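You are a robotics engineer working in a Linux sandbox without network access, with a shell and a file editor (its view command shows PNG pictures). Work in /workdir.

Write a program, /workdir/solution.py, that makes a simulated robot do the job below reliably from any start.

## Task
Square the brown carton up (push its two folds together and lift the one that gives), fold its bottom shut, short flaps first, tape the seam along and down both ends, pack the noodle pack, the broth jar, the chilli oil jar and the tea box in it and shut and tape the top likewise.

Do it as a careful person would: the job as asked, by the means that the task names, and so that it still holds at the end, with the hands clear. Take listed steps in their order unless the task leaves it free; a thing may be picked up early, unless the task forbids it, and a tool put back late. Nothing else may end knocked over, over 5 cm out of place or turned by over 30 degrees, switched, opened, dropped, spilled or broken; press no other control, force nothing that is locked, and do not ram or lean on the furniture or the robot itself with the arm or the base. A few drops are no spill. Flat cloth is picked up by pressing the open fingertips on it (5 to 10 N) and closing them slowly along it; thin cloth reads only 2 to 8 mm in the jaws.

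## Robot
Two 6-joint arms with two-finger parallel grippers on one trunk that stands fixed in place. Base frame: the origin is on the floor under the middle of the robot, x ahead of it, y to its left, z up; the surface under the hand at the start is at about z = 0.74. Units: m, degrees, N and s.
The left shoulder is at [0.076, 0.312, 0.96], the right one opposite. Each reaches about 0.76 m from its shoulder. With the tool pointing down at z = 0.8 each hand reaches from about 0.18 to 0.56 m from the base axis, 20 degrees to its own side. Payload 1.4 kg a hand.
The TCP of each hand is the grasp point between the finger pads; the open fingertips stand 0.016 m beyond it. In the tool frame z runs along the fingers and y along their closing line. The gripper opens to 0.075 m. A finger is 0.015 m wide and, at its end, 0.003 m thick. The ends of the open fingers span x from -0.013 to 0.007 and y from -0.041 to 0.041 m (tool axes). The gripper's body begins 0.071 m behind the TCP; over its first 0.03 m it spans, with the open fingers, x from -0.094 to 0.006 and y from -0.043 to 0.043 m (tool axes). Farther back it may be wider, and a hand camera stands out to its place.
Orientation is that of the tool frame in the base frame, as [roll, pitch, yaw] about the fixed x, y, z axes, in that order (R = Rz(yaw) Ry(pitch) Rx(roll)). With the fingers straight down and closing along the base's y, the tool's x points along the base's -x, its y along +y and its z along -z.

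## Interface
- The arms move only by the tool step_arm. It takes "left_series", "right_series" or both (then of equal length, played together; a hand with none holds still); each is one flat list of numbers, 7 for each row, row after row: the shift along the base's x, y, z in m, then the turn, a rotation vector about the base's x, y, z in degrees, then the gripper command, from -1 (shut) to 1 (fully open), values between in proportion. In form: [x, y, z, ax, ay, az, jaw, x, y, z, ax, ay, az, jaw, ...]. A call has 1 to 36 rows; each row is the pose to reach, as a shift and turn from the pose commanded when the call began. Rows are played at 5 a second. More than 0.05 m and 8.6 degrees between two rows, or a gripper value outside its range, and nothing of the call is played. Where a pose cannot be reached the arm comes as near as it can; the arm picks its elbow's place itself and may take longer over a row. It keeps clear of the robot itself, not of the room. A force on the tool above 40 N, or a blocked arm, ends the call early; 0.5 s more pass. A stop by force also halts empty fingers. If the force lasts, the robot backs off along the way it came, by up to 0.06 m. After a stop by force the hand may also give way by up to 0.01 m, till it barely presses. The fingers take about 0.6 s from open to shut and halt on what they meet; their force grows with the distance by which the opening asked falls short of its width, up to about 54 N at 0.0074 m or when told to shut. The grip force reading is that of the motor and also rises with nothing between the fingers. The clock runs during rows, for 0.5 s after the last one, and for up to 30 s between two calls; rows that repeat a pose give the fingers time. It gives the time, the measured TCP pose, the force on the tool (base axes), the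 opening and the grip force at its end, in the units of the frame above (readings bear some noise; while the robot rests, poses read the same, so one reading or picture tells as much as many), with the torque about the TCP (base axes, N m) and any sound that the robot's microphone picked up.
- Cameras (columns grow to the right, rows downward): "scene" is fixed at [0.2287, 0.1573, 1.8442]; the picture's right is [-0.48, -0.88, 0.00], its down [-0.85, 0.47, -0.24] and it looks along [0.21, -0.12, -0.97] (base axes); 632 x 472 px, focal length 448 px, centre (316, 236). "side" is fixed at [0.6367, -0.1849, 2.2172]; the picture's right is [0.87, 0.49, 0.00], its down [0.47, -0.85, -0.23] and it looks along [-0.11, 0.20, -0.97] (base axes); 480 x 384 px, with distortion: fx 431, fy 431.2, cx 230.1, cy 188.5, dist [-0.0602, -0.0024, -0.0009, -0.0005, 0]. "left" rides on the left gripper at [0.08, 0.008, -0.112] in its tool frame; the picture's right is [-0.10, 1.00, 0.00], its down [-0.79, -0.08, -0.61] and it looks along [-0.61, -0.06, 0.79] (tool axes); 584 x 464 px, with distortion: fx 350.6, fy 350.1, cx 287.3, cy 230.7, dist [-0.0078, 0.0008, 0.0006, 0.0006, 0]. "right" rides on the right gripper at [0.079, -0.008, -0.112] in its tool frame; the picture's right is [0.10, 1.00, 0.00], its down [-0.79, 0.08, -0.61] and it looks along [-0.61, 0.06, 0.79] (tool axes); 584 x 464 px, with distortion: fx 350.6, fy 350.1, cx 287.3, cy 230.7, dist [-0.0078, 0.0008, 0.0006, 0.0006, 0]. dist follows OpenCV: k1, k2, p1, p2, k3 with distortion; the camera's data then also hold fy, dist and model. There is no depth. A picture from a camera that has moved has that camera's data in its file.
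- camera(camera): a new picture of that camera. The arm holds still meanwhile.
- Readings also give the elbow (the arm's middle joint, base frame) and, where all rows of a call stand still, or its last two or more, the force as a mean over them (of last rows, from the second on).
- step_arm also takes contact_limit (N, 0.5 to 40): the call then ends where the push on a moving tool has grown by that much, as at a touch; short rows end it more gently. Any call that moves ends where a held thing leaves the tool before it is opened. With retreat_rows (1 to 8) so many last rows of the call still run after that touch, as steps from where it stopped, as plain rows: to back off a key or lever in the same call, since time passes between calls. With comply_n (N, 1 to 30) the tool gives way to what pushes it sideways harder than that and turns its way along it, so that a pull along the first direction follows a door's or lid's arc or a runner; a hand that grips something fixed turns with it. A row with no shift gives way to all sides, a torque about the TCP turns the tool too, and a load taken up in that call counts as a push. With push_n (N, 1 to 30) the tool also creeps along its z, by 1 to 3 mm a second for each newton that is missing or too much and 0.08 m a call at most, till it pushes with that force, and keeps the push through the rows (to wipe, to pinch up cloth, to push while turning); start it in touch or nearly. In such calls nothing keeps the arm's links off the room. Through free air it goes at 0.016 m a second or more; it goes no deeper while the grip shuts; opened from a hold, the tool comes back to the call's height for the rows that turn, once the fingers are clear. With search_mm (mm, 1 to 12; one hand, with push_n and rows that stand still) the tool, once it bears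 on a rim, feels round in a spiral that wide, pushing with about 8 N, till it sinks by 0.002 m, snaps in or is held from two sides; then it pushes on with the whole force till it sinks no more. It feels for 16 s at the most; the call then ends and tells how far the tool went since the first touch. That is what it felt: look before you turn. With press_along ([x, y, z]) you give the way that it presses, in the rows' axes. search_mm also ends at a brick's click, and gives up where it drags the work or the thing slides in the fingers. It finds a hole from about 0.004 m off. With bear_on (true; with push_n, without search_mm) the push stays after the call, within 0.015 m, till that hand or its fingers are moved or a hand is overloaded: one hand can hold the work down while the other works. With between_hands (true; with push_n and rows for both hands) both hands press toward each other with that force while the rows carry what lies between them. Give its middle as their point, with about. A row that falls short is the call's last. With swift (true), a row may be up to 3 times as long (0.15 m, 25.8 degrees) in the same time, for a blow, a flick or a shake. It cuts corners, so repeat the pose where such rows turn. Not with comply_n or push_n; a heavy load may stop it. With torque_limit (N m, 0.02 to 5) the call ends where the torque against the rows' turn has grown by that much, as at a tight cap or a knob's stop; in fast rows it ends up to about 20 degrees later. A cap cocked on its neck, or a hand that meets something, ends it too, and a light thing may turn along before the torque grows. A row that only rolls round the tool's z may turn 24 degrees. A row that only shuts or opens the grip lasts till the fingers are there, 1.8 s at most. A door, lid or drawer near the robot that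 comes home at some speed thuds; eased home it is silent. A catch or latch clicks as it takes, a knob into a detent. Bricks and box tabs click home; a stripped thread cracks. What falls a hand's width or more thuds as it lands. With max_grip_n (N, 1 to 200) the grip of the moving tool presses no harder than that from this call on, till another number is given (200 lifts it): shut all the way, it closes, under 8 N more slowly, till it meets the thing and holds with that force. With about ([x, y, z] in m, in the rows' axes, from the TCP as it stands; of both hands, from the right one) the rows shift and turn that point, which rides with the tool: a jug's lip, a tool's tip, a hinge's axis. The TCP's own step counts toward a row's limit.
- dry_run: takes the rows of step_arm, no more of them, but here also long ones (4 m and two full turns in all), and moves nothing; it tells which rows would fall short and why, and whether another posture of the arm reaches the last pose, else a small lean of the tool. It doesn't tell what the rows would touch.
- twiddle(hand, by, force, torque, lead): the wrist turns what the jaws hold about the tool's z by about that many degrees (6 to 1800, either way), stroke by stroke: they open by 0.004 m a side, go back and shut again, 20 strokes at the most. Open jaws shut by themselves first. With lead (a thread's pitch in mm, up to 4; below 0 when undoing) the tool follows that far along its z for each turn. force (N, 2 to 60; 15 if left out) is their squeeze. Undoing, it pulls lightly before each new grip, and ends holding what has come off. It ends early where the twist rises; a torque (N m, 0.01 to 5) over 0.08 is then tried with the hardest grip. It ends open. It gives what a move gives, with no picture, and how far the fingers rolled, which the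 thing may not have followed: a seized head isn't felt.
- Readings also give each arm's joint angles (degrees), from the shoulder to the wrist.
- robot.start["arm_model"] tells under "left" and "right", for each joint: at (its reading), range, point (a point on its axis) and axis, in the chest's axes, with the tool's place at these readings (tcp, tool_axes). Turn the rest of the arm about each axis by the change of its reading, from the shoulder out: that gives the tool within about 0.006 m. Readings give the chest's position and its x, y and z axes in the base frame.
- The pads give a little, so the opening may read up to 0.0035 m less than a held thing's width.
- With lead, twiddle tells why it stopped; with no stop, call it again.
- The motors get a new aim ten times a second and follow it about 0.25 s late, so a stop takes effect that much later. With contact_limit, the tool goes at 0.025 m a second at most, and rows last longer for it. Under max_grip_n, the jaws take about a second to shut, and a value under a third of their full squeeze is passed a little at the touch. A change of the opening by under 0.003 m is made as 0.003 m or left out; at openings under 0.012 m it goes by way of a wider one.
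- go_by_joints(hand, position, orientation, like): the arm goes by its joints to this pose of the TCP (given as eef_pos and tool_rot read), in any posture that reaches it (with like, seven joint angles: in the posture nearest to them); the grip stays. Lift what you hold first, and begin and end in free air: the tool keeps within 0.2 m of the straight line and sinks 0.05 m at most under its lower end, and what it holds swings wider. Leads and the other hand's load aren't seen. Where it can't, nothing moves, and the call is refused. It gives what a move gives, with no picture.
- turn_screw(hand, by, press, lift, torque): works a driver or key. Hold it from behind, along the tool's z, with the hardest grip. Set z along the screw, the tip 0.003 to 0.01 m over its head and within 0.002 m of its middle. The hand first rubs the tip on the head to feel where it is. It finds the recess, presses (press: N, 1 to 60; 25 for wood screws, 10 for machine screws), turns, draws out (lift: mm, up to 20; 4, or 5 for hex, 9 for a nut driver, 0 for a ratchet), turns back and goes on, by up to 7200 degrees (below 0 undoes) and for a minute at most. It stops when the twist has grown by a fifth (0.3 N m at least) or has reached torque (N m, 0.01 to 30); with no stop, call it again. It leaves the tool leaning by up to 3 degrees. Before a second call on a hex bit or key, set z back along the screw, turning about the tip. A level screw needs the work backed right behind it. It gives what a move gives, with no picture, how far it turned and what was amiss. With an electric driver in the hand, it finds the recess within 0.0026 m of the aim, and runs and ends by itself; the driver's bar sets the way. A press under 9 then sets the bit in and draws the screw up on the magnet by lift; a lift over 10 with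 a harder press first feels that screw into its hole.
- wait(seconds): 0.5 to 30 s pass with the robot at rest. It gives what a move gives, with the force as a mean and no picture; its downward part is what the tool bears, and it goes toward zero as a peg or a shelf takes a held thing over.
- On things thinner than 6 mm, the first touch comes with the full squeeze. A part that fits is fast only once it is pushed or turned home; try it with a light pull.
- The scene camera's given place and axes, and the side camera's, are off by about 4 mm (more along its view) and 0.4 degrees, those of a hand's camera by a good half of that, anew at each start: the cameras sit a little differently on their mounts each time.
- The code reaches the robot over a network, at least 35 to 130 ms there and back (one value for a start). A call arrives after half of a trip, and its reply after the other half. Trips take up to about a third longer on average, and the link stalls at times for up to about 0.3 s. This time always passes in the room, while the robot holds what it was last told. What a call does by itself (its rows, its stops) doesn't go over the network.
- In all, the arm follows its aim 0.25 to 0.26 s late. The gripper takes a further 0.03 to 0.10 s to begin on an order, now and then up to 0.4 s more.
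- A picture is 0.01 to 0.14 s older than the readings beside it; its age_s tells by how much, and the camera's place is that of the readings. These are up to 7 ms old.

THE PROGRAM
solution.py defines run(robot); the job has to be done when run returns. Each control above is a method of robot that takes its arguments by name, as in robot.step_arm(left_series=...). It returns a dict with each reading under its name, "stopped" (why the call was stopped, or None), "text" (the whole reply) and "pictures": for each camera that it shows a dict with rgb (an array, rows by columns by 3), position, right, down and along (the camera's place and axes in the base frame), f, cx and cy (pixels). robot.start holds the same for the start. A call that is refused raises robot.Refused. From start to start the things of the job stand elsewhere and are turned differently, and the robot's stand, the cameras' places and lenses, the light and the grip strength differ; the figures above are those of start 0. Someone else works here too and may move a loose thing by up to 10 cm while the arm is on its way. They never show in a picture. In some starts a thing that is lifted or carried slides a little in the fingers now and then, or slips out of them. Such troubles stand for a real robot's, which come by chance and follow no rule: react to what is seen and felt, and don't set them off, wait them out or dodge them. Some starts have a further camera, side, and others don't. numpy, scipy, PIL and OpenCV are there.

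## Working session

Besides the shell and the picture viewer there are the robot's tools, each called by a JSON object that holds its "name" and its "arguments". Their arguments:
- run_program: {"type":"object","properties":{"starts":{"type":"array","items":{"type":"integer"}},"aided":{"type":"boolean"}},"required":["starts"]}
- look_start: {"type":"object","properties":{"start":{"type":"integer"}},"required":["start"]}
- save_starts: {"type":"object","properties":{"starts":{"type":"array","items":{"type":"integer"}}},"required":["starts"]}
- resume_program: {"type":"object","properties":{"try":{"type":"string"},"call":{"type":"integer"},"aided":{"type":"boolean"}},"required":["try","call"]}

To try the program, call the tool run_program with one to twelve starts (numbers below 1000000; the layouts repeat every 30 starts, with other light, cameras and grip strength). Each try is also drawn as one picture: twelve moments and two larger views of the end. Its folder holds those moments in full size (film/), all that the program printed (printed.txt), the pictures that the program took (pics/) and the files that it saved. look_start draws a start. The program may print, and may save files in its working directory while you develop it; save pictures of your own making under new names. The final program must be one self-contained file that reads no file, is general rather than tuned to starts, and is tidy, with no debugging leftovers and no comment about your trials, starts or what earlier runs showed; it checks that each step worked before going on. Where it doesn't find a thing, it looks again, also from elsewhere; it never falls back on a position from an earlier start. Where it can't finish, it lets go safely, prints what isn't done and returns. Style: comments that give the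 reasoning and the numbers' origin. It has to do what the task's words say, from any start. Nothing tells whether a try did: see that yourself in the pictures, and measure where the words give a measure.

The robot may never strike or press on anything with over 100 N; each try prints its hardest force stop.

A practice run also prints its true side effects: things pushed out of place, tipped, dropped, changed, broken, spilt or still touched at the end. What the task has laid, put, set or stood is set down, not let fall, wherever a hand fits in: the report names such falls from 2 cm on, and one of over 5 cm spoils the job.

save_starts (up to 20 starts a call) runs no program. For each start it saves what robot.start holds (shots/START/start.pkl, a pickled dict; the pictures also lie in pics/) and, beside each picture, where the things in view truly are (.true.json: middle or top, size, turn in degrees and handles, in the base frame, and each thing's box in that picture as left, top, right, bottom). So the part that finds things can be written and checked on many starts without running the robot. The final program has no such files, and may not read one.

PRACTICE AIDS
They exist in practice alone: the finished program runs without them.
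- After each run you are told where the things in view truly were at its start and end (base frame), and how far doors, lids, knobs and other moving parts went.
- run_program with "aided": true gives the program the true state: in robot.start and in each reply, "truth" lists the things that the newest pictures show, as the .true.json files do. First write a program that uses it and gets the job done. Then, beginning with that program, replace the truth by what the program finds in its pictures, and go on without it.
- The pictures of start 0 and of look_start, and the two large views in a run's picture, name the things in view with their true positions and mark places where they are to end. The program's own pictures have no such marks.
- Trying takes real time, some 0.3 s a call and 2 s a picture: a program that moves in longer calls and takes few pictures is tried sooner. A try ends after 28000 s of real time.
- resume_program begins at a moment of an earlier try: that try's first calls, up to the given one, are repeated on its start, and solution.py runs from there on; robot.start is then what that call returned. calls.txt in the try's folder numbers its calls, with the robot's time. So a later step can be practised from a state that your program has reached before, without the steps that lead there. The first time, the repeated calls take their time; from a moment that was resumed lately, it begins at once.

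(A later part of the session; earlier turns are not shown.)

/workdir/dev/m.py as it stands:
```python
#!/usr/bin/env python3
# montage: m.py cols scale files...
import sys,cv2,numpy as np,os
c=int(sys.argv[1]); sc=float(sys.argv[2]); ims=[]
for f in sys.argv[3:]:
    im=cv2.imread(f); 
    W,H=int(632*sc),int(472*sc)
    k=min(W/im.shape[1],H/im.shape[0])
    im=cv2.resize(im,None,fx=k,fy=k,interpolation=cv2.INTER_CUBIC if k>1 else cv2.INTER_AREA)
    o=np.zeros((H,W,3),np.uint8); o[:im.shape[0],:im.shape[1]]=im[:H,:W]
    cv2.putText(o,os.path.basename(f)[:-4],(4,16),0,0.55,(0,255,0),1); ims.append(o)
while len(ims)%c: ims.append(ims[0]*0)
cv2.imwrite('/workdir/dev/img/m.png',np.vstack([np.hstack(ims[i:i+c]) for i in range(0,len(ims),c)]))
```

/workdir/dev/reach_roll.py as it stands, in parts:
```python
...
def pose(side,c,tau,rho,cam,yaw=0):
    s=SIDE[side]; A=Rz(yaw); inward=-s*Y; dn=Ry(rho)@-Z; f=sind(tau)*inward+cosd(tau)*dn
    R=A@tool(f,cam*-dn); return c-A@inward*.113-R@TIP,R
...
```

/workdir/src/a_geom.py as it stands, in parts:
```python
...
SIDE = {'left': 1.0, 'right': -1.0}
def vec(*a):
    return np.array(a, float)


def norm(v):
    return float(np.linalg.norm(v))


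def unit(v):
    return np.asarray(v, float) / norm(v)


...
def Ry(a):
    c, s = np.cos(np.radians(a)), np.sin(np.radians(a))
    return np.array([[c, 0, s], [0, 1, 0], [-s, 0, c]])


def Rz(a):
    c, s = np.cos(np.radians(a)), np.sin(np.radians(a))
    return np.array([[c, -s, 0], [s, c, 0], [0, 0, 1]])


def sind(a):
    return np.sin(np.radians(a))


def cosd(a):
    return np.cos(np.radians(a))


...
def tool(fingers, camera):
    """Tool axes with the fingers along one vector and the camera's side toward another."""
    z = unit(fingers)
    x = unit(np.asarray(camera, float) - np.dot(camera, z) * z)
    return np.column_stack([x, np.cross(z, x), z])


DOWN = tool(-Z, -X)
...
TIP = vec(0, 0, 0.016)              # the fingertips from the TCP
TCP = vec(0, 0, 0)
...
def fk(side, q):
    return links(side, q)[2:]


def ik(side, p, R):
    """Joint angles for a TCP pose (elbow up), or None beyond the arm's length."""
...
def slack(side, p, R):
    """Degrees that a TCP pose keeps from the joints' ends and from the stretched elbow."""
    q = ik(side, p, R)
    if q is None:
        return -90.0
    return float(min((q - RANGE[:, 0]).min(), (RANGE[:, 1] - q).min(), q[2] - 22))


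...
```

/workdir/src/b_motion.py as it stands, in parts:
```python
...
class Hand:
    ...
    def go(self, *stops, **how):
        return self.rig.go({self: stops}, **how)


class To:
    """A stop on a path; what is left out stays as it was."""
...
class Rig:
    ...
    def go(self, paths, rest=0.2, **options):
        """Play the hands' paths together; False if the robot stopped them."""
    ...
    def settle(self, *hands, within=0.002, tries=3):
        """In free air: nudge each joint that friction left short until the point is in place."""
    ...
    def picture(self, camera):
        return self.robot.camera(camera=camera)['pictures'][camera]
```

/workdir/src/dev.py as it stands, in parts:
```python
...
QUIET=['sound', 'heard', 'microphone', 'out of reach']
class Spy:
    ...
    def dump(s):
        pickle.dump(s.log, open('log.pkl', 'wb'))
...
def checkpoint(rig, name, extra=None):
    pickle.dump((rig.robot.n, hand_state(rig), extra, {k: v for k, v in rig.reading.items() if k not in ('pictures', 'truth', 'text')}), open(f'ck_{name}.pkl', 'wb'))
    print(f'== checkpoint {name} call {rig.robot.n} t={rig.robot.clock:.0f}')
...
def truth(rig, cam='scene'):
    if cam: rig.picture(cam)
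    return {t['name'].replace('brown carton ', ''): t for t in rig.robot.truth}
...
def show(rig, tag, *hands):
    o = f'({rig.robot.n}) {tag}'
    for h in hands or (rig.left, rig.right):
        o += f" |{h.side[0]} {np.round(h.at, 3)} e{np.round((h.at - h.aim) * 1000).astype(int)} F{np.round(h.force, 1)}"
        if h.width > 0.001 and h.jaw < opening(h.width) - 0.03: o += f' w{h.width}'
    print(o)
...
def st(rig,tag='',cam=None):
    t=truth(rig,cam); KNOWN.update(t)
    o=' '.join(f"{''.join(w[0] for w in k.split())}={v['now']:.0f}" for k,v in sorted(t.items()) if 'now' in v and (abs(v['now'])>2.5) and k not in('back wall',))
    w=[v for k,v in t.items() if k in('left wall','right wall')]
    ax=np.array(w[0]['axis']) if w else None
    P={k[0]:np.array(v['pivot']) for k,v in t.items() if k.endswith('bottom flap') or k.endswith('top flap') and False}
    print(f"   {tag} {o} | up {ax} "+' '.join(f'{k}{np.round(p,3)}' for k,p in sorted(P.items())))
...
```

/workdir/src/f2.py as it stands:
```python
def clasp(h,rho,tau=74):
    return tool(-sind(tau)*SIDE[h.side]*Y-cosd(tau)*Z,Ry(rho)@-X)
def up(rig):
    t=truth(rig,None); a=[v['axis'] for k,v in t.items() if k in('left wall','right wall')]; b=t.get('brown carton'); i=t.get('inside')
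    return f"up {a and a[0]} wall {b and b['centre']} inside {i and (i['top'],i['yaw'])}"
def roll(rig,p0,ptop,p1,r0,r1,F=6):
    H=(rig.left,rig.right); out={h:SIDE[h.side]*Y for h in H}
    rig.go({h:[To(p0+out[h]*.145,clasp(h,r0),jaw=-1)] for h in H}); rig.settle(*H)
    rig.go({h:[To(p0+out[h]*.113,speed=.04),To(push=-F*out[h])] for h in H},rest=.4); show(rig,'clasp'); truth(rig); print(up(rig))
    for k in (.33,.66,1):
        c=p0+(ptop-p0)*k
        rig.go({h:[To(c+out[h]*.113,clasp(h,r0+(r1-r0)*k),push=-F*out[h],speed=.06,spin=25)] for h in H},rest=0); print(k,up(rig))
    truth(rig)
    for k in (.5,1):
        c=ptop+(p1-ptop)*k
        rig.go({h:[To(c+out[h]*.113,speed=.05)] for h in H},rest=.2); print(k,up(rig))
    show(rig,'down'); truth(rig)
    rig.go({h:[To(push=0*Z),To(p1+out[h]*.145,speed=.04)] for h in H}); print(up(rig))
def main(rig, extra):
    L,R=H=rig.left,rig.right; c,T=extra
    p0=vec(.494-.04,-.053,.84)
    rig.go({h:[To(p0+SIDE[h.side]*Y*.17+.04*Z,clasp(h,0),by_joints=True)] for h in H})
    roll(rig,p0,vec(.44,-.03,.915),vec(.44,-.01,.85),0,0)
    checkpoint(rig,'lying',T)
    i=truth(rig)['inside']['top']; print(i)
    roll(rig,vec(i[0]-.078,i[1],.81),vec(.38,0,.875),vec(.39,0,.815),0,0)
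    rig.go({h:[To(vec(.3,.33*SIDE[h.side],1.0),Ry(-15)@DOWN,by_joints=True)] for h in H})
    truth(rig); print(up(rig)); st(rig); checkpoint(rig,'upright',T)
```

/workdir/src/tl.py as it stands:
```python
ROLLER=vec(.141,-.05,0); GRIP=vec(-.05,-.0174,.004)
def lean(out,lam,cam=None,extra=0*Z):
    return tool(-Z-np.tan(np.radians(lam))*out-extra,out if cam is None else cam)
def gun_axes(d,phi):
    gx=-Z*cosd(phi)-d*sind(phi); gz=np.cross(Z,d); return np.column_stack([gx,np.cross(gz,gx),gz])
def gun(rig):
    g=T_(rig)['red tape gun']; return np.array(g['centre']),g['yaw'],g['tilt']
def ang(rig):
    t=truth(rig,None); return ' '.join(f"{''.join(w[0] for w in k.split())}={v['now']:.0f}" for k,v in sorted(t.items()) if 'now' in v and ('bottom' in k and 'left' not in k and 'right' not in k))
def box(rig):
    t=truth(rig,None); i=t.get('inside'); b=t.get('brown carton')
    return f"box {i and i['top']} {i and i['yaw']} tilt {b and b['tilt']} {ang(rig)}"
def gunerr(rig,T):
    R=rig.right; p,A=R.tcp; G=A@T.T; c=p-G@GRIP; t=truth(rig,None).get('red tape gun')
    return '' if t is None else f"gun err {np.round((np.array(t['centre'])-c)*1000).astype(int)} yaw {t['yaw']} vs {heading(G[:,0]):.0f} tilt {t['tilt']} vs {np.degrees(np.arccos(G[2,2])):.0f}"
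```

```bash
cd /workdir && python3 - <<'E'
s=open('src/f2.py').read()
a=s.index('def roll')
s=s[:a]+'''def main(rig, extra):
    L,R=H=rig.left,rig.right; c,T=extra; out={h:SIDE[h.side]*Y for h in H}; F=7
    p0=vec(.494-.008,-.053,.838)
    rig.go({h:[To(h.aim+.08*Z+.03*out[h])] for h in H})
    rig.go({h:[To(p0+out[h]*.17+.07*Z,clasp(h,0),by_joints=True),To(p0+out[h]*.145,jaw=-1)] for h in H}); rig.settle(*H)
    rig.go({h:[To(p0+out[h]*.113,speed=.04),To(push=-F*out[h])] for h in H},rest=.4); show(rig,'clasp'); truth(rig); print(up(rig))
    for c,r in ((vec(.47,-.04,.885),0),(vec(.44,-.02,.89),45),(vec(.42,0,.89),90),(vec(.40,0,.885),135),(vec(.37,0,.87),180),(vec(.35,0,.80),180)):
        rig.go({h:[To(c+out[h]*.113,clasp(h,r),speed=.06,spin=30)] for h in H},rest=0); print(r,up(rig))
    show(rig,'down'); truth(rig)
    rig.go({h:[To(push=0*Z),To(c+out[h]*.15,speed=.04)] for h in H}); print(up(rig))
    rig.go({h:[To(h.aim+.14*Z+.03*SIDE[h.side]*Y),To(vec(.3,.33*SIDE[h.side],1.0),Ry(-15)@DOWN,by_joints=True)] for h in H})
    truth(rig); print(up(rig)); st(rig); checkpoint(rig,'upright',T)
'''
open('src/f5.py','w').write(s)
E
./mk tl.py,f5.py 044 turned && python3 dev/stub.py | tail -1
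```

```text
resume 044_start0 221
slack 222r:-19 226r:6 231l:-20 231r:-20 232l:-62 232r:-62
```

```bash
cd /workdir && python3 - <<'E'
exec(open('/workdir/src/a_geom.py').read())
np.set_printoptions(precision=0,suppress=True)
def clasp(rho,tau=74): return tool(-sind(tau)*Y-cosd(tau)*Z,Ry(rho)@-X)
for x,z in ((.48,.84),(.42,.89),(.36,.80)):
    for r in range(-180,181,30):
        R=clasp(r); p=vec(x,.113,z)-R@TIP; print(x,r,ik('left',p,R),round(slack('left',p,R)))
E
```

```text
0.48 -180 [   2.   43.  109.   22.   16. -174.] -56
0.48 -150 [   3.   40.  108.   22.   16. -141.] -23
0.48 -120 [   3.   40.  104.   25.   16. -110.] 8
0.48 -90 [  3.  43.  96.  29.  16. -78.] 14
0.48 -60 [  3.  49.  88.  34.  16. -49.] 14
0.48 -30 [  2.  54.  81.  37.  16. -21.] 14
0.48 0 [ 1. 58. 78. 39. 16.  5.] 14
0.48 30 [ 1. 60. 79. 38. 16. 32.] 14
0.48 60 [ 0. 60. 84. 35. 16. 60.] 14
0.48 90 [-0. 58. 91. 31. 16. 90.] 14
0.48 120 [  0.  53. 100.  27.  16. 122.] -4
0.48 150 [  1.  48. 106.  23.  16. 154.] -36
0.48 180 [   2.   43.  109.   22.   16. -174.] -56
0.42 -180 [   2.   26.  125.   22.   16. -172.] -54
0.42 -150 [   3.   23.  123.   23.   16. -140.] -22
0.42 -120 [   4.   23.  119.   26.   16. -108.] 10
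0.42 -90 [  4.  26. 112.  29.  16. -76.] 14
0.42 -60 [  3.  31. 105.  32.  16. -47.] 14
0.42 -30 [  3.  36. 101.  34.  16. -20.] 14
0.42 0 [ 2. 41. 99. 35. 16.  6.] 14
0.42 30 [  1.  43. 100.  34.  16.  32.] 14
0.42 60 [  0.  43. 105.  32.  16.  60.] 14
0.42 90 [ -0.  41. 111.  28.  16.  90.] 14
0.42 120 [  0.  36. 118.  25.  16. 122.] -4
0.42 150 [  1.  31. 123.  23.  16. 155.] -37
0.42 180 [   2.   26.  125.   22.   16. -172.] -54
0.36 -180 [   3.   38.  142.   -9.   16. -171.] -53
0.36 -150 [   4.   33.  142.   -8.   16. -137.] -19
0.36 -120 [   5.   31.  139.   -5.   17. -105.] 13
0.36 -90 [  5.  32. 133.  -0.  17. -74.] 15
0.36 -60 [  4.  36. 126.   4.  16. -45.] 14
0.36 -30 [  3.  41. 121.   7.  16. -18.] 14
0.36 0 [  2.  46. 118.   9.  16.   7.] 14
0.36 30 [  1.  50. 117.   9.  16.  33.] 14
0.36 60 [  0.  52. 120.   7.  16.  60.] 14
0.36 90 [ -0.  52. 125.   3.  16.  90.] 14
0.36 120 [  0.  49. 132.  -2.  16. 122.] -4
0.36 150 [  1.  44. 138.  -6.  16. 156.] -38
0.36 180 [   3.   38.  142.   -9.   16. -171.] -53
```

```bash
cd /workdir && python3 - <<'E'
s=open('src/f5.py').read()
s=s.replace("p0=vec(.494-.008,-.053,.838)","p0=vec(.494-.008,-.053,.832)").replace("clasp(h,0),by_joints","clasp(h,-90,72),by_joints")
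s=s.replace("for c,r in ((vec(.47,-.04,.885),0),(vec(.44,-.02,.89),45),(vec(.42,0,.89),90),(vec(.40,0,.885),135),(vec(.37,0,.87),180),(vec(.35,0,.80),180)):",
"for c,r,tau in ((vec(.47,-.04,.885),-80,72),(vec(.44,-.02,.89),-45,74),(vec(.42,0,.89),0,74),(vec(.40,0,.885),45,74),(vec(.37,0,.865),90,72),(vec(.35,0,.808),90,65)):").replace("clasp(h,r),speed","clasp(h,r,tau),speed")
open('src/f5.py','w').write(s)
E
./mk tl.py,f5.py 044 turned && python3 dev/stub.py | tail -1
```

```text
resume 044_start0 221
slack 222r:-5 226r:7
```

{"name": "resume_program", "arguments": {"try": "runs/044_start0", "call": 221, "aided": true}}

```text
start 0: the program ran to its end; ended at 472 s after 16 calls; force stops 0; side effects: none; picture: runs/049_start0/film.png
truly, at the start (base frame, m): brown carton middle [0.494, 0.032, 0.742], turned -79.0 degrees; noodle pack middle [0.526, 0.315, 0.761], turned 98.0 degrees; brown carton inside top [0.455, 0.024, 0.813], turned -79.0 degrees; broth jar middle [0.611, -0.252, 0.773], turned -84.0 degrees; chilli oil jar middle [0.682, -0.185, 0.769], turned -12.0 degrees; tea box middle [0.739, 0.296, 0.77], turned -172.0 degrees; red tape gun middle [0.588, -0.437, 0.769], turned -8.0 degrees; brown carton right bottom flap middle [0.453, -0.16, 0.744], turned to -0.0 degrees (shut 90.0, open 0.0); brown carton back bottom flap middle [0.441, -0.121, 0.751], turned to 0.0 degrees (shut 90.0, open 0.0)
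truly, at the end (base frame, m): brown carton middle [0.383, -0.003, 0.787], turned -92.0 degrees; noodle pack middle [0.526, 0.315, 0.761], turned 98.0 degrees; brown carton inside top [0.311, 0.0, 0.748], turned -92.0 degrees; broth jar middle [0.611, -0.252, 0.773], turned -84.0 degrees; chilli oil jar middle [0.682, -0.185, 0.769], turned -12.0 degrees; tea box middle [0.739, 0.296, 0.77], turned -172.0 degrees; brown carton right top flap middle [0.307, -0.114, 0.865], turned to 1.2 degrees (shut 90.0, open 0.0); brown carton left top flap middle [0.315, 0.109, 0.865], turned to -0.2 degrees (shut 90.0, open 0.0); red tape gun middle [0.317, -0.46, 0.769], turned -97.0 degrees; brown carton right wall middle [0.307, -0.115, 0.787], turned to 87.3 degrees (shut 90.0, open 0.0); brown carton left wall middle [0.315, 0.108, 0.787], turned to 87.3 degrees (shut 90.0, open 0.0); brown carton back top flap middle [0.24, -0.004, 0.869], turned to 0.4 degrees (shut 90.0, open 0.0); brown carton right bottom flap middle [0.307, -0.079, 0.746], turned to 90.7 degrees (shut 90.0, open 0.0); brown carton front top flap middle [0.382, -0.003, 0.869], turned to 1.0 degrees (shut 90.0, open 0.0); brown carton left bottom flap middle [0.316, 0.073, 0.746], turned to 91.2 degrees (shut 90.0, open 0.0); brown carton back wall middle [0.239, -0.004, 0.787], turned to 92.7 degrees (shut 90.0, open 0.0)
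truly, parts that move: brown carton right bottom flap turns from 90 (shut) to 0 (open) degrees: -0 at the start, -0 to 92.4 on the way, 90.7 at the end; brown carton back bottom flap turns from 90 (shut) to 0 (open) degrees: 0 at the start, 0 to 90.4 on the way, 90.4 at the end; brown carton left wall turns from 90 (shut) to 0 (open) degrees: 87.3 at the start, 87.3 to 87.3 on the way, 87.3 at the end; brown carton right wall turns from 90 (shut) to 0 (open) degrees: 87.3 at the start, 87.3 to 87.3 on the way, 87.3 at the end; brown carton left bottom flap turns from 90 (shut) to 0 (open) degrees: 94.1 at the start, 91.2 to 94.1 on the way, 91.2 at the end; brown carton left top flap turns from 90 (shut) to 0 (open) degrees: -0.3 at the start, -0.3 to -0.2 on the way, -0.2 at the end; brown carton right top flap turns from 90 (shut) to 0 (open) degrees: 0.6 at the start, 0.6 to 1.2 on the way, 1.2 at the end; brown carton front bottom flap turns from 90 (shut) to 0 (open) degrees: 90.4 at the start, 90.3 to 90.4 on the way, 90.3 at the end
(226) clasp |l [0.484 0.059 0.829] e[-2 -1 -3] F[-0.6 -6.5  1.4] |r [ 0.482 -0.162  0.83 ] e[-4  4 -2] F[ 3.2  6.9 -0.4]
up [0.0, 0.0, 1.0] wall [0.412, -0.049, 0.857] inside ([0.483, -0.05, 0.896], -90.0)
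-80 up [0.11, 0.1, 0.99] wall [0.396, -0.038, 0.903] inside ([0.472, -0.032, 0.935], -88.0)
-45 up [0.66, 0.06, 0.75] wall [0.399, -0.013, 0.946] inside ([0.479, -0.014, 0.928], -90.0)
0 up [1.0, 0.01, 0.09] wall [0.438, 0.007, 0.954] inside ([0.483, 0.001, 0.887], -90.0)
45 up [-0.68, -0.1, -0.72] wall [0.429, -0.013, 0.802] inside ([0.349, -0.008, 0.822], -91.0)
90 up [-0.75, -0.07, -0.66] wall [0.396, -0.011, 0.785] inside ([0.319, -0.006, 0.811], -91.0)
90 up [0.0, 0.0, -1.0] wall [0.383, -0.003, 0.787] inside ([0.311, 0.0, 0.748], -92.0)
(233) down |l [0.346 0.113 0.81 ] e[-4  0  2] F[ 2.  -8.9  0.4] |r [ 0.349 -0.113  0.817] e[-1  0  9] F[ 2.3  9.8 -3.1]
up [0.0, 0.0, -1.0] wall [0.383, -0.003, 0.787] inside ([0.311, 0.0, 0.748], -92.0)
up [0.0, 0.0, -1.0] wall [0.383, -0.003, 0.787] inside ([0.311, 0.0, 0.748], -92.0)
    lbf=91 lw=87 rbf=91 rw=87 | up [ 0.  0. -1.] l[0.315 0.108 0.746] r[ 0.307 -0.115  0.746]
== checkpoint upright call 237 t=471
slack 222r:-5 225r:7
```

```bash
cd /workdir
cat src/r10.py src/r9.py src/t3.py src/t11.py src/r2.py src/x2.py src/x3.py src/x4.py src/x1.py
```

```text
def lean(out,lam,cam=None,extra=0*Z):
    return tool(-Z-np.tan(np.radians(lam))*out-extra,out if cam is None else cam)
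def fold(rig,C,n,half,ori,until,F,hold):
    L,R=H=rig.left,rig.right; sg=lambda h:SIDE[h.side]
    arc=lambda h,th,r=.056:C+sg(h)*n*(half-r*sind(th)+.005*cosd(th))+Z*(r*cosd(th)+.005*sind(th))
    nrm=lambda h,th:-sg(h)*n*cosd(th)-Z*sind(th)
    now=0; push={h:F*nrm(h,10) for h in H}
    for i in range(16):
        th=min(now+14,until)
        rig.go({h:[To(arc(h,th),ori(h,th),push=push[h],speed=.04)] for h in H},rest=.2)
        a,b=half-(L.at-R.at)@n/2,(L.at[2]+R.at[2])/2-C[2]; r=np.hypot(a,b)
        last,now=now,np.degrees(np.arctan2(a,b)+np.arctan(.005/r))
        if half<.1: show(rig,f'th{th:.0f} now{now:.0f} r{r:.3f} {ang(rig)}')
        for h in H:
            f=turn(10*np.cross(nrm(h,0),-Z))@h.force; push[h]=f*min(1,14/norm(f))
        if now>until-5 or r<.035: break
    rig.robot.wait(seconds=hold); print(ang(rig)); rig.picture('scene'); checkpoint(rig,'held')
    rig.go({h:[To(arc(h,t),ori(h,t),push=0*Z,speed=.05) for t in np.linspace(th-15,th*.4,4)]+[To(arc(h,th*.4)+.03*Z+sg(h)*n*.09)] for h in H},rest=.6); st(rig,'rel','scene')
def ang(rig):
    t=truth(rig,None); return ' '.join(f"{''.join(w[0] for w in k.split())}={v['now']:.0f}" for k,v in sorted(t.items()) if 'now' in v and ('bottom' in k))
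def main(rig, extra):
    L,R=rig.left,rig.right; H=(L,R); C,d,n=extra; T_(rig,'scene'); sg=lambda h:SIDE[h.side]
    ori=lambda h,th:lean(n,35-th/9,d,.8*d) if h is L else lean(-n,55-th/4)
    rig.go({h:[To(C+sg(h)*n*.11+.056*Z,ori(h,0)),To(C+sg(h)*n*.082+.056*Z)] for h in H}); rig.settle(*H)
    fold(rig,C,n,.072,ori,92,6,8)
    checkpoint(rig,'long',(C,d,n))
def lean(out,lam,cam=None,extra=0*Z):
    return tool(-Z-np.tan(np.radians(lam))*out-extra,out if cam is None else cam)
def fold(rig,C,n,half,ori,until,F,hold):
    L,R=H=rig.left,rig.right; sg=lambda h:SIDE[h.side]
    arc=lambda h,th,r=.056:C+sg(h)*n*(half-r*sind(th)+.005*cosd(th))+Z*(r*cosd(th)+.005*sind(th))
    nrm=lambda h,th:-sg(h)*n*cosd(th)-Z*sind(th)
    now=0
    for i in range(14):
        th=min(now+18,until)
        rig.go({h:[To(arc(h,th),ori(h,th),push=F*nrm(h,th),speed=.04)] for h in H},rest=.2)
        a,b=half-(L.at-R.at)@n/2,(L.at[2]+R.at[2])/2-C[2]; r=np.hypot(a,b)
        now=np.degrees(np.arctan2(a,b)+np.arctan(.005/r))
        if half<.1: show(rig,f'th{th:.0f} F{F:.1f} now{now:.0f} r{r:.3f} {ang(rig)}')
        F=np.clip(np.mean([h.force@nrm(h,now) for h in H])+.5,1,12)
        if now>until-5 or r<.035: break
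    rig.robot.wait(seconds=hold); print(ang(rig))
    rig.go({h:[To(arc(h,t),ori(h,t),push=0*Z,speed=.05) for t in np.linspace(th-15,th*.4,4)]+[To(arc(h,th*.4)+.03*Z+sg(h)*n*.09)] for h in H},rest=.6); st(rig,'rel','scene')
def ang(rig):
    t=truth(rig,None); return ' '.join(f"{''.join(w[0] for w in k.split())}={v['now']:.0f}" for k,v in sorted(t.items()) if 'now' in v and ('bottom' in k))
def main(rig, extra):
    L,R=rig.left,rig.right; H=(L,R); C,a,yaw=extra; T_(rig,'scene'); sg=lambda h:SIDE[h.side]
    fold(rig,C,a,.112,lambda h,th:lean(sg(h)*a,50-th/4.5),140,3,10)
    C,a=boxpose(rig); R.point=TCP; C1=vec(.40,.02,C[2])
    grab=lambda c,b:(c-np.cross(b,Z)*.072+.05*Z,lean(-b,0))
    L.go(To(vec(.38,.30,1.0)))
    p,Rp=grab(C,a); R.go(To(p+.05*Z,Rp,jaw=opening(.05)),To(p,speed=.06),To(jaw=-1,time=1.2),max_grip_n=20)
    st_=[(C+(C1-C)*k,Rz(k*(145-heading(a)))@a) for k in (.33,.66,1)]; b=st_[-1][1]
    R.go(*[To(*grab(c,b),spin=20) for c,b in st_]); rig.settle(R)
    R.go(To(jaw=opening(.04),time=.8),To(R.aim+.045*Z,speed=.06)); R.point=TIP
    st(rig,'','scene'); C,d=boxpose(rig)
    if norm(C-C1)>.04: C,d=C1,b
    n=np.cross(d,Z); print(C,heading(d))
    ori=lambda h,th:lean(n,45-th/9,d,.5*d) if h is L else lean(-n,55-th/4)
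    rig.go({h:[To(C+sg(h)*n*.13+.07*Z,ori(h,0),jaw=-1 if h is L else opening(.04)),To(C+sg(h)*n*.115+.056*Z),To(C+sg(h)*n*.09+.056*Z)] for h in H}); rig.settle(*H)
    checkpoint(rig,'long0',(C,d,n))
    fold(rig,C,n,.072,ori,92,4.5,8)
    checkpoint(rig,'long',(C,d,n))
def main(rig, extra):
    L,R=rig.left,rig.right
    KNOWN['red tape gun']=dict(centre=[.588,-.437,.769],yaw=-8,tilt=0); T_(rig,'scene'); C,d=boxpose(rig); n=np.cross(d,Z); c,yaw,_=gun(rig); G=Rz(yaw)
    T=tool(vec(sind(10),0,-cosd(10)),-X); R.point=TCP
    p=c+G@GRIP
    R.go(To(vec(.3,-.3,.98),Ry(-20)@DOWN,by_joints=True,jaw=1),To(p+.08*Z,G@T)); rig.settle(R); R.go(To(p,speed=.08)); rig.settle(R); R.go(To(jaw=-1),rest=1,max_grip_n=200)
    R.load=(4.3,T.T@(vec(.012,-.005,.005)-GRIP))
    G2=Rz(-95); p2=vec(.40,-.40,p[2])
    R.go(To(p+.05*Z,speed=.08),To(p2+.05*Z,G2@T),To(p2,speed=.05)); R.load=(0,TCP); R.go(To(jaw=1),rest=.8); R.go(To(p2+.1*Z))
    KNOWN['red tape gun']=dict(centre=p2-G2@GRIP,yaw=-95,tilt=-1); T_(rig,'right'); c,yaw,tl=gun(rig); print(c,yaw,tl); G=Rz(yaw)
    T=tool(vec(sind(15),0,-cosd(15)),X); p=c+G@GRIP
    R.go(To(p+.1*Z,G@T,by_joints=True,spin=60)); rig.settle(R); R.go(To(p,speed=.08)); rig.settle(R); R.go(To(jaw=-1),rest=1)
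    R.load=(4.3,T.T@(vec(.012,-.005,.005)-GRIP)); R.go(To(p+.15*Z,speed=.08))
    R.point=T.T@(ROLLER-GRIP)
    R.go(To(C-.19*d+.02*Z,gun_axes(d,0)@T,by_joints=True),To(C-.16*d-.05*Z)); rig.settle(R); show(rig,'gun',R); truth(rig); print(gunerr(rig,T))
    checkpoint(rig,'gun',(C,d,T))
    RL=lean(d,40); A=C+.03*d
    L.go(To(A+.075*Z,RL,jaw=opening(.05))); rig.settle(L)
    L.go(To(A+.035*Z,speed=.05),To(A+.004*Z,push=-12*Z,jaw=opening(.03),speed=.04),rest=.6); show(rig,'hold',L); print(box(rig))
    L.go(To(A+.004*Z,push=-16*Z),rest=.6); show(rig,'hold',L); print(box(rig))
    rig.picture('left'); rig.picture('right'); truth(rig); checkpoint(rig,'hold',(C,d,T))
def main(rig, extra):
    L,R=rig.left,rig.right; C,d,T=extra; n=np.cross(d,Z); ez=.007; C0=C; C=C+.013*n
    P=lambda s,z:C+s*d+z*Z
    def rep(tag='',full=False):
        a=R.at-C; f=R.force; t=rig.reading['text']; print(f"{tag}{a@d*1e3:.0f},{a@n*1e3:.0f},{a[2]*1e3:.0f} F{f@d:.1f},{f[2]:.1f}"+' R'*t.count(' rip')+' SNAP'*('snap' in t),end='\n' if full else '|')
    rip=lambda:' rip' in rig.reading['text']
    R.go(To(P(-.15,-.048))); rig.settle(R); rig.picture('left')
    for F in (1,2,3,4,5):
        R.go(To(P(-.141+.0014*F,-.048),push=F*d,speed=.03),rest=.6); rep('wall ')
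        if rip(): break
    F+=.5; s0=(R.at-C)@d
    for z in (-.028,-.008): R.go(To(P(s0,z),push=F*d,speed=.03),rest=0); rep()
    s0=(R.at-C)@d
    while z<.025:
        z+=.005; R.go(To(P(s0,z),speed=.03),rest=0); rep()
        if (R.at-C)@d>s0+.003: break
    p=R.at; p-=n*((p-C)@n)
    R.go(To(p,push=4*d-3*Z,time=.4),rest=.2); rep('n ')
    R.go(To(p,push=0*Z,time=.4),To(p+.009*Z-.002*d,time=.4),To(p+.009*Z+.014*d,time=.6),To(p+.004*Z+.014*d,push=-6*Z+d),rest=.2); rep('land ',1)
    if R.at[2]<C[2]: return
    s=(R.at-C)@d; z=.0145
    R.go(To(P(s+.012,z),speed=.03),rest=0); rep('t ')
    p=R.aim; R.go(To(p,push=0*Z),To(p+.008*Z,time=.4),To(p+.008*Z+.028*d,speed=.03),To(p+.028*d,push=-7*Z),rest=.2); rep('jump ')
    rig.picture('left')
    B=C0+.05*n; RL=lean(n,40,d,.7*d)
    L.go(To(push=0*Z),To(L.aim+.03*Z,speed=.05),To(B+.03*Z,RL,jaw=-1),To(B+.002*Z,speed=.04),To(push=-18*Z),rest=.2); print(box(rig))
    for s in np.arange(-.03,.1,.03):
        phi=np.interp(s,(-.06,.09),(3,62)); R.go(To(P(s,z+phi*.00013),gun_axes(d,phi)@T,speed=.04),rest=0); rep('t ')
    rep('',1); checkpoint(rig,'top',(C,d,T))
    z0=R.at[2]-C[2]
    while s<.15:
        s+=.006; R.go(To(P(s,z0),push=-5*Z,speed=.03),rest=0); rep('e ')
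        if R.at[2]-C[2]<z0-.005: break
    s1=.125; R.go(To(R.at,push=0*Z,time=.4),To(P(s1+.006,z0-.022)),To(P(s1-.008,z0-.022),push=-5*d),rest=.2); rep('under ',1)
    s1=(R.at-C)@d
    for z in (-.045,-.07): R.go(To(P(s1,z0+z),speed=.03),rest=0); rep('d ')
    for phi in (50,44,38,32):
        R.go(To(R=gun_axes(d,phi)@T,spin=20),rest=.2); rep(f'phi{phi} ')
        if 'snap' in rig.reading['text']: break
    R.go(To(push=0*Z),To(R.at+.03*d,speed=.03),To(R.at+.03*d+.1*Z),To(vec(.42,-.3,.97),gun_axes(Rz(-20)@d,50)@T)); rep('off',1)
    L.go(To(push=0*Z),To(L.aim+.05*Z+.03*d))
    s,p,Rt=lookat('left',vec(.40,.06,1.14),C-.03*d); L.go(To(p+Rt@TIP,Rt,jaw=1,by_joints=True)); rig.picture('left'); rig.picture('scene'); print(box(rig))
    checkpoint(rig,'cut',(C0,d,T))
QUIET[:]=['out of reach']
def pinch(pitch,eta=35):
    f=Ry(-pitch)@-Z
    return tool(cosd(eta)*f+sind(eta)*Y,-Y)
def main(rig, extra):
    L,R=rig.left,rig.right
    t=T_(rig,'scene'); hg=np.array(t['back bottom flap']['pivot'])
    p=hg+vec(-.05,-.02,.015); R.point=TCP
    L.go(To(vec(.3,.35,.95),Ry(-20)@DOWN,by_joints=True,jaw=-1))
    Rp=pinch(65)
    R.go(To(vec(.33,-.25,.97),Ry(-20)@DOWN,by_joints=True,jaw=1),To(p-.06*Rp[:,2],Rp,by_joints=True)); rig.settle(R); R.go(To(p,speed=.05)); rig.settle(R); show(rig,'at',R)
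    R.go(To(jaw=-1),rest=1.2,max_grip_n=20); show(rig,'pinched',R); st(rig,'','scene')
    for pitch,x,z in ((45,.39,.96),(20,.41,.985),(0,.43,.975),(-3,.43,.95)):
        R.go(To(vec(x,-.07,z),pinch(pitch),speed=.08)); show(rig,f'p{pitch}',R); st(rig)
    R.go(To(vec(.43,-.07,.945),pinch(-3),push=-2*Z,speed=.03),rest=.6); show(rig,'down',R); st(rig,'','scene')
    checkpoint(rig,'stood')
def wall(rig):
    t=truth(rig,None)
    for k,v in t.items():
        if 'wall' in k: return round(180-v['now'],1) if 'back' in k else v['now']
def frame(rig):
    i=truth(rig,None)['inside']; u=Rz(i['yaw'])@X; v=np.cross(Z,u); return np.array(i['top'])*[1,1,0]+0.039*v,u,v
def main(rig, extra):
    L,R=rig.left,rig.right
    truth(rig)
    for name,tilt,cam,dl,dr,lift in (('side50',50,0,0,.004,.012),('side50',50,0,0,.007,.012),('side50',50,0,0,0,.012),('side28',28,0,0,.003,.012),('flat0',0,1,0,0,.012),('flat20',20,1,0,.002,.012)):
        rig.go({h:[To(h.at,push=0*Z),To(h.at+s*.015*Y),To((h.at+s*.015*Y)*[1,1,0]+.79*Z)] for h,s in ((L,1),(R,-1))})
        c,u,v=frame(rig); f1=c-0.11*u; f2=c+0.25*u
        RL=tool(sind(tilt)*u+0.1*v-cosd(tilt)*Z,u if cam else -v); RR=tool(-sind(tilt)*u+0.1*v-cosd(tilt)*Z,-u if cam else -v)
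        rig.go({L:[To(f1-.025*u+.77*Z,RL)],R:[To(f2+.025*u+.77*Z,RR)]}); rig.settle(L,R)
        rig.go({L:[To(f1-.025*u+.738*Z,push=-2*Z,speed=.04)],R:[To(f2+.025*u+.738*Z,push=-2*Z,speed=.04)]})
        zl,zr=L.at[2]+dl,R.at[2]+dr
        rig.go({L:[To(f1-.02*u+zl*Z,push=0*Z)],R:[To(f2+.02*u+zr*Z,push=0*Z)]}); rig.settle(L,R,within=.001)
        rig.go({L:[To(f1+zl*Z,push=4*u-Z,speed=.03)],R:[To(f2+zr*Z,push=-4*u,speed=.03)]},rest=.6)
        o=[np.round([L.at[2]-zl+dl,R.at[2]-zr+dr],4)]
        pl,pr=L.at,R.at
        if cam==0 and dr==.004: rig.picture('left'); rig.picture('right'); truth(rig)
        for F in (12,22,31):
            rig.go({L:[To(pl,push=F*u-Z,speed=.03)],R:[To(pr+lift*Z,push=-F*u,speed=.03)]},rest=2); o.append(wall(rig))
            if o[-1]>5: break
        show(rig,f'{name} {o}')
        if o[-1]>5: break
    checkpoint(rig,'give',(c,u,v,zl,zr))
def main(rig, extra):
    L,R=rig.left,rig.right
    c,u,v,zl,zr=extra
    truth(rig)
    pl=L.at
    for a in (20,40,60,80,95):
        rig.go({R:[To(c+(0.11+0.14*cosd(a))*u+(zr+.135*sind(a))*Z,push=-(6 if a<30 else 3)*u,speed=.05)],L:[To(pl,push=(6 if a<30 else 3)*u-2*Z)]}); show(rig,f'a{a}')
        print(angles(truth(rig,None)))
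    checkpoint(rig,'up',(c,u,v,zl,zr))
    rig.picture('right'); rig.picture('left'); truth(rig)
    rig.go({h:[To(h.at,push=0*Z),To(h.at+.01*Z+s*.07*u,speed=.03)] for h,s in ((L,-1),(R,1))}); show(rig,'rel')
    print(angles(truth(rig))); rig.robot.wait(seconds=20); print(angles(truth(rig,None)))
    checkpoint(rig,'rel',(c,u,v,zl,zr))
def main(rig, extra):
    L,R=rig.left,rig.right
    c,u,v,zl,zr=extra
    truth(rig)
    arc=lambda a,r=.135:c+(0.11+r*cosd(a))*u+(zr+r*sind(a))*Z
    def back(a0):
        R.go(*[To(arc(a),push=0*Z,speed=.06) for a in np.arange(a0-10,35,-10)],rest=1); print('  back ->',wall(rig))
    def forth(a1):
        R.go(*[To(arc(a),push=-1*u,speed=.06) for a in np.arange(45,a1+1,10)],rest=.4); show(rig,f'forth {a1} {wall(rig)}',R)
    back(95); forth(95); rig.robot.wait(seconds=30); back(95)
    forth(115); back(115)
    forth(125); back(125)
    forth(135); back(135)
    print(angles(truth(rig)))
    checkpoint(rig,'rel',(c,u,v,zl,zr))
def main(rig, extra):
    L,R=rig.left,rig.right
    c=vec(0.494,0.032,0); u=Rz(-79)@X; mid=c+0.07*u
    T=Ry(-20)@DOWN
    rig.go({L:[To(mid-.12*u+.79*Z,T,jaw=-1)],R:[To(mid+.12*u+.79*Z,T,jaw=-1)]}); show(rig,'over')
    rig.go({L:[To(mid-.12*u+.752*Z,push=-7*Z,speed=.06)],R:[To(mid+.12*u+.752*Z,push=-7*Z,speed=.06)]}); show(rig,'press')
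    mid=vec(.42,0,.752); u=-Y
    rig.go({L:[To(mid-.12*u,push=-7*Z-3*X,speed=.05)],R:[To(mid+.12*u,push=-7*Z-3*X,speed=.05)]}); show(rig,'drag')
    rig.go({h:[To(h.at,push=0*Z),To(h.at+.05*Z)] for h in (L,R)}); show(rig,'up')
    t=truth(rig); print(angles(t))
    i=t['inside']; u=Rz(i['yaw'])@X; v=np.cross(Z,u); c=np.array(i['top'])*[1,1,0]+0.039*v
    RL=tool(0.6*u+0.2*v-0.77*Z,-v); RR=tool(-0.6*u+0.2*v-0.77*Z,-v)
    f1=c-0.11*u; f2=c+0.25*u
    rig.go({L:[To(f1-.02*u+.78*Z,RL)],R:[To(f2+.02*u+.78*Z,RR)]}); rig.settle(L,R); show(rig,'out')
    rig.go({L:[To(f1-.02*u+.74*Z,push=-3*Z,speed=.05)],R:[To(f2+.02*u+.74*Z,push=-3*Z,speed=.05)]}); show(rig,'down')
    zl,zr=L.at[2],R.at[2]
    rig.go({L:[To(f1+zl*Z,push=-2*Z+6*u,speed=.03)],R:[To(f2+zr*Z,push=-1*Z-6*u,speed=.03)]}); show(rig,'push')
    checkpoint(rig,'push',(c,u,v,zl,zr))
    for a in (15,30,50,70,90):
        R.go(To(c+(0.11+0.14*cosd(a))*u+(zr+.13*sind(a))*Z,push=-(6-a/30)*u+1*Z,speed=.05)); show(rig,f'a{a}')
        print(angles(truth(rig)))
    checkpoint(rig,'up',(c,u,v,zl,zr))
    rig.picture('right'); rig.picture('left')
    rig.go({h:[To(h.at,push=0*Z),To(h.at+.01*Z+s*.07*u,speed=.03)] for h,s in ((L,-1),(R,1))}); show(rig,'rel')
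    print(angles(truth(rig))); rig.robot.wait(seconds=10); print(angles(truth(rig)))
```

```bash
cd /workdir && cat dev/lay.py; ls shots/0 shots/0/pics; cat shots/0/pics/*left.true.json | head -c 1200; echo; cat shots/0/pics/*left.json | head -c 900; python3 dev/m.py 3 .66 shots/{0,7}/pics/000_{scene,left,right}.png
```

```text
import json,pickle,glob,numpy as np,cv2
def truth(s):
    T={}
    for f in glob.glob(f'shots/{s}/pics/*.true.json'):
        for t in json.load(open(f))['things']: T[t['name']]=t
    return T
def proj(p,P):
    d=P-p['position']; x=d@p['right']; y=d@p['down']; z=d@p['along']
    x=x/z;y=y/z
    if 'dist' in p:
        k1,k2,p1,p2,k3=p['dist']; r=x*x+y*y; g=1+k1*r+k2*r*r+k3*r**3
        x,y=x*g+2*p1*x*y+p2*(r+2*x*x), y*g+p1*(r+2*y*y)+2*p2*x*y
    return np.stack([p['f']*x+p['cx'],p.get('fy',p['f'])*y+p['cy']],-1)
def top(p,z=0.745,res=0.003,x0=1.05,x1=0.1,y0=0.7,y1=-0.7):
    X,Y=np.meshgrid(np.arange(x0,x1,-res),np.arange(y0,y1,-res),indexing='ij')
    uv=proj(p,np.stack([X,Y,X*0+z],-1)).astype(np.float32)
    return cv2.remap(p['rgb'][:,:,::-1].copy(),uv[...,0],uv[...,1],cv2.INTER_CUBIC)
if __name__=='__main__':
  for k in range(2):
    ims=[]
    for s in range(15*k,15*k+15):
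        d=pickle.load(open(f'shots/{s}/start.pkl','rb'))
        im=top(d['pictures']['scene'])
        cv2.putText(im,str(s),(10,30),0,1,(0,255,0),2)
        T=truth(s)
        for n,t in T.items():
            if 'size' in t and 'centre' in t:
                c=t['centre']; a=np.radians(t['yaw']); u=np.array([np.cos(a),np.sin(a)])*t['size'][0]/2; v=np.array([-np.sin(a),np.cos(a)])*t['size'][1]/2
                pts=np.array([c[:2]+i*u+j*v for i,j in((1,1),(1,-1),(-1,-1),(-1,1))])
                cv2.polylines(im,[np.stack([(0.7-pts[:,1])/.003,(1.05-pts[:,0])/.003],-1).astype(np.int32)],True,(255,0,255),1)
        ims.append(im)
        g=lambda n:(T[n].get('centre',T[n].get('top'))[:2],T[n]['yaw']) if n in T else None
        print(s,'side' in d['pictures'],'in',g('brown carton inside'),T['brown carton inside']['size'],T['brown carton inside']['top'][2],'gun',g('red tape gun'),'N',g('noodle pack'),'T',g('tea box')[0],'B',g('broth jar')[0],'C',g('chilli oil jar')[0], np.round(d['pictures']['scene']['position'],2),d['pictures']['scene']['f'])
    ims.append(ims[0]*0)
    cv2.imwrite(f'dev/img/lay{k}.png',np.vstack([np.hstack(ims[i:i+4]) for i in range(0,16,4)]))
shots/0:
pics
start.pkl

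shots/0/pics:
000_left.json
000_left.png
000_left.true.json
000_right.json
000_right.png
000_right.true.json
000_scene.json
000_scene.png
000_scene.true.json
000_side.json
000_side.png
000_side.true.json
{"time_s": 0.0, "things": [{"name": "brown carton", "centre": [0.494, 0.032, 0.742], "size": [0.22, 0.091, 0.004], "yaw": -79.0, "tilt": 0, "foot_top_z": [0.74, 0.743], "box": [55, 235, 99, 283]}, {"name": "noodle pack", "centre": [0.526, 0.315, 0.761], "size": [0.115, 0.05, 0.042], "yaw": 98.0, "tilt": 0, "foot_top_z": [0.74, 0.782], "box": [202, 258, 248, 309]}, {"name": "brown carton inside", "top": [0.455, 0.024, 0.813], "size": [0.208, 0.128], "yaw": -79.0}, {"name": "broth jar", "centre": [0.611, -0.252, 0.773], "size": [0.052, 0.052, 0.066], "yaw": -84.0, "tilt": 0, "foot_top_z": [0.74, 0.806]}, {"name": "chilli oil jar", "centre": [0.682, -0.185, 0.769], "size": [0.044, 0.044, 0.058], "yaw": -12.0, "tilt": 0, "foot_top_z": [0.74, 0.798]}, {"name": "tea box", "centre": [0.739, 0.296, 0.77], "size": [0.048, 0.048, 0.06], "yaw": -172.0, "tilt": 0, "foot_top_z": [0.74, 0.8], "box": [203, 351, 241, 383]}, {"name": "red tape gun", "centre": [0.588, -0.437, 0.769], "size": [0.307, 0.125, 0.058], "yaw": -8.0, "tilt": 0, "foot_top_z": [0.74, 0.798], "handles": [[0.493, -0.442, 0.769]]}, {"name": "brown carton right bottom flap", "centre": [0.453, -0.16, 0.744], "handles": [[0.422, -
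{"position": [0.1724, 0.4792, 1.1174], "right": [0.086, 0.9962, 0.0061], "down": [0.7881, -0.0718, 0.6114], "along": [0.6096, -0.0478, -0.7913], "f": 350.6, "cx": 287.3, "cy": 230.7, "fy": 350.1, "dist": [-0.0078, 0.0008, 0.0006, 0.0006, 0], "model": "radial", "age_s": 0.038}
```

View /workdir/dev/img/m.png

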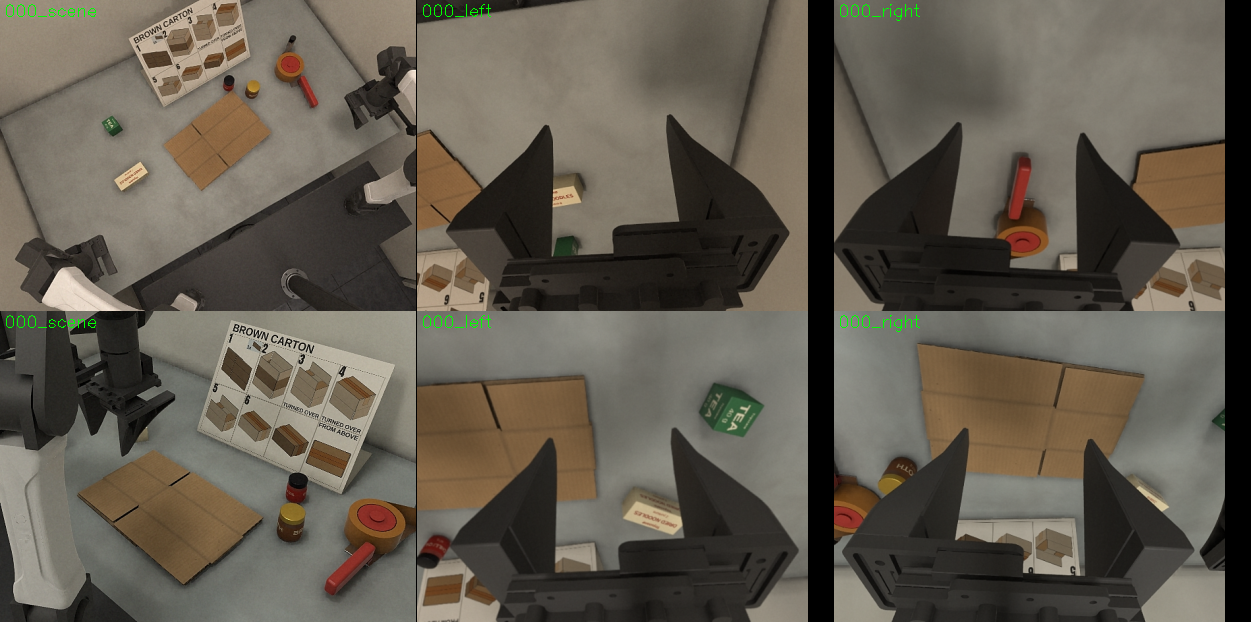

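```bash
cd /workdir && cat > src/c1.py <<'E'
def main(rig, extra):
    L,R=rig.left,rig.right; rng=np.random.default_rng(1)
    t=truth(rig); i=t.get('inside'); u=Rz(i['yaw'])@X; c=np.array(i['top'])*[1,1,0]+.039*np.cross(Z,u)+.07*u+.745*Z
    pickle.dump(t,open('truth.pkl','wb'))
    home=lambda h:To(vec(.25,.45*SIDE[h.side],1.0),DOWN,by_joints=True,jaw=-1,spin=60,speed=.3)
    rig.go({h:[home(h)] for h in (L,R)}); rig.picture('scene')
    BODY=np.array([[x,y,z] for x in (-.094,.09) for y in (-.045,.045) for z in (-.071,-.14)]+[[0,0,.016]]).T
    def safe(side,q):
        p,A=fk(side,q); P=p[:,None]+A@BODY
        return P[2].min()>.83 and P[0].max()<.63 and (P[0].min()>.2 or P[2].min()>.92) and (P[1]*SIDE[side]).min()>-.22
    for h in (L,R):
        h.point=TCP; cam=vec(.08,.008*SIDE[h.side],-.112); F0=tool(unit(vec(-.36,0,.79)),X); Q=[]
        while len(Q)<300:
            eye=vec(rng.uniform(.2,.62),rng.uniform(-.15,.5)*SIDE[h.side],rng.uniform(.98,1.2)); a=unit(c-eye)
            if not .3<norm(c-eye)<.52 or a[2]>-.6: continue
            Rt=tool(a,rng.normal(size=3))@F0.T; p=eye-Rt@cam
            if slack(h.side,p,Rt)>8 and safe(h.side,ik(h.side,p,Rt)): Q.append(ik(h.side,p,Rt))
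        Q=np.array(Q); S=[h.q]; W=1/Q.std(0)
        for k in range(12): S.append(Q[np.argmax(np.min([np.linalg.norm((Q-s)*W,axis=1) for s in S],0))])
        S=S[1:]
        while S:
            ok=[k for k,s in enumerate(S) if all(safe(h.side,h.q+(s-h.q)*x) for x in np.linspace(.1,1,10))]
            if not ok: break
            s=S.pop(min(ok,key=lambda k:abs(S[k]-h.q).max()))
            h.go(To(*fk(h.side,s),by_joints=True,spin=60,speed=.3),rest=.4); rig.picture(h.side)
        h.go(To(h.aim+.03*Z),home(h))
QUIET[:]=['out of reach']
E
./mk c1.py
```

```text
(no output)
```

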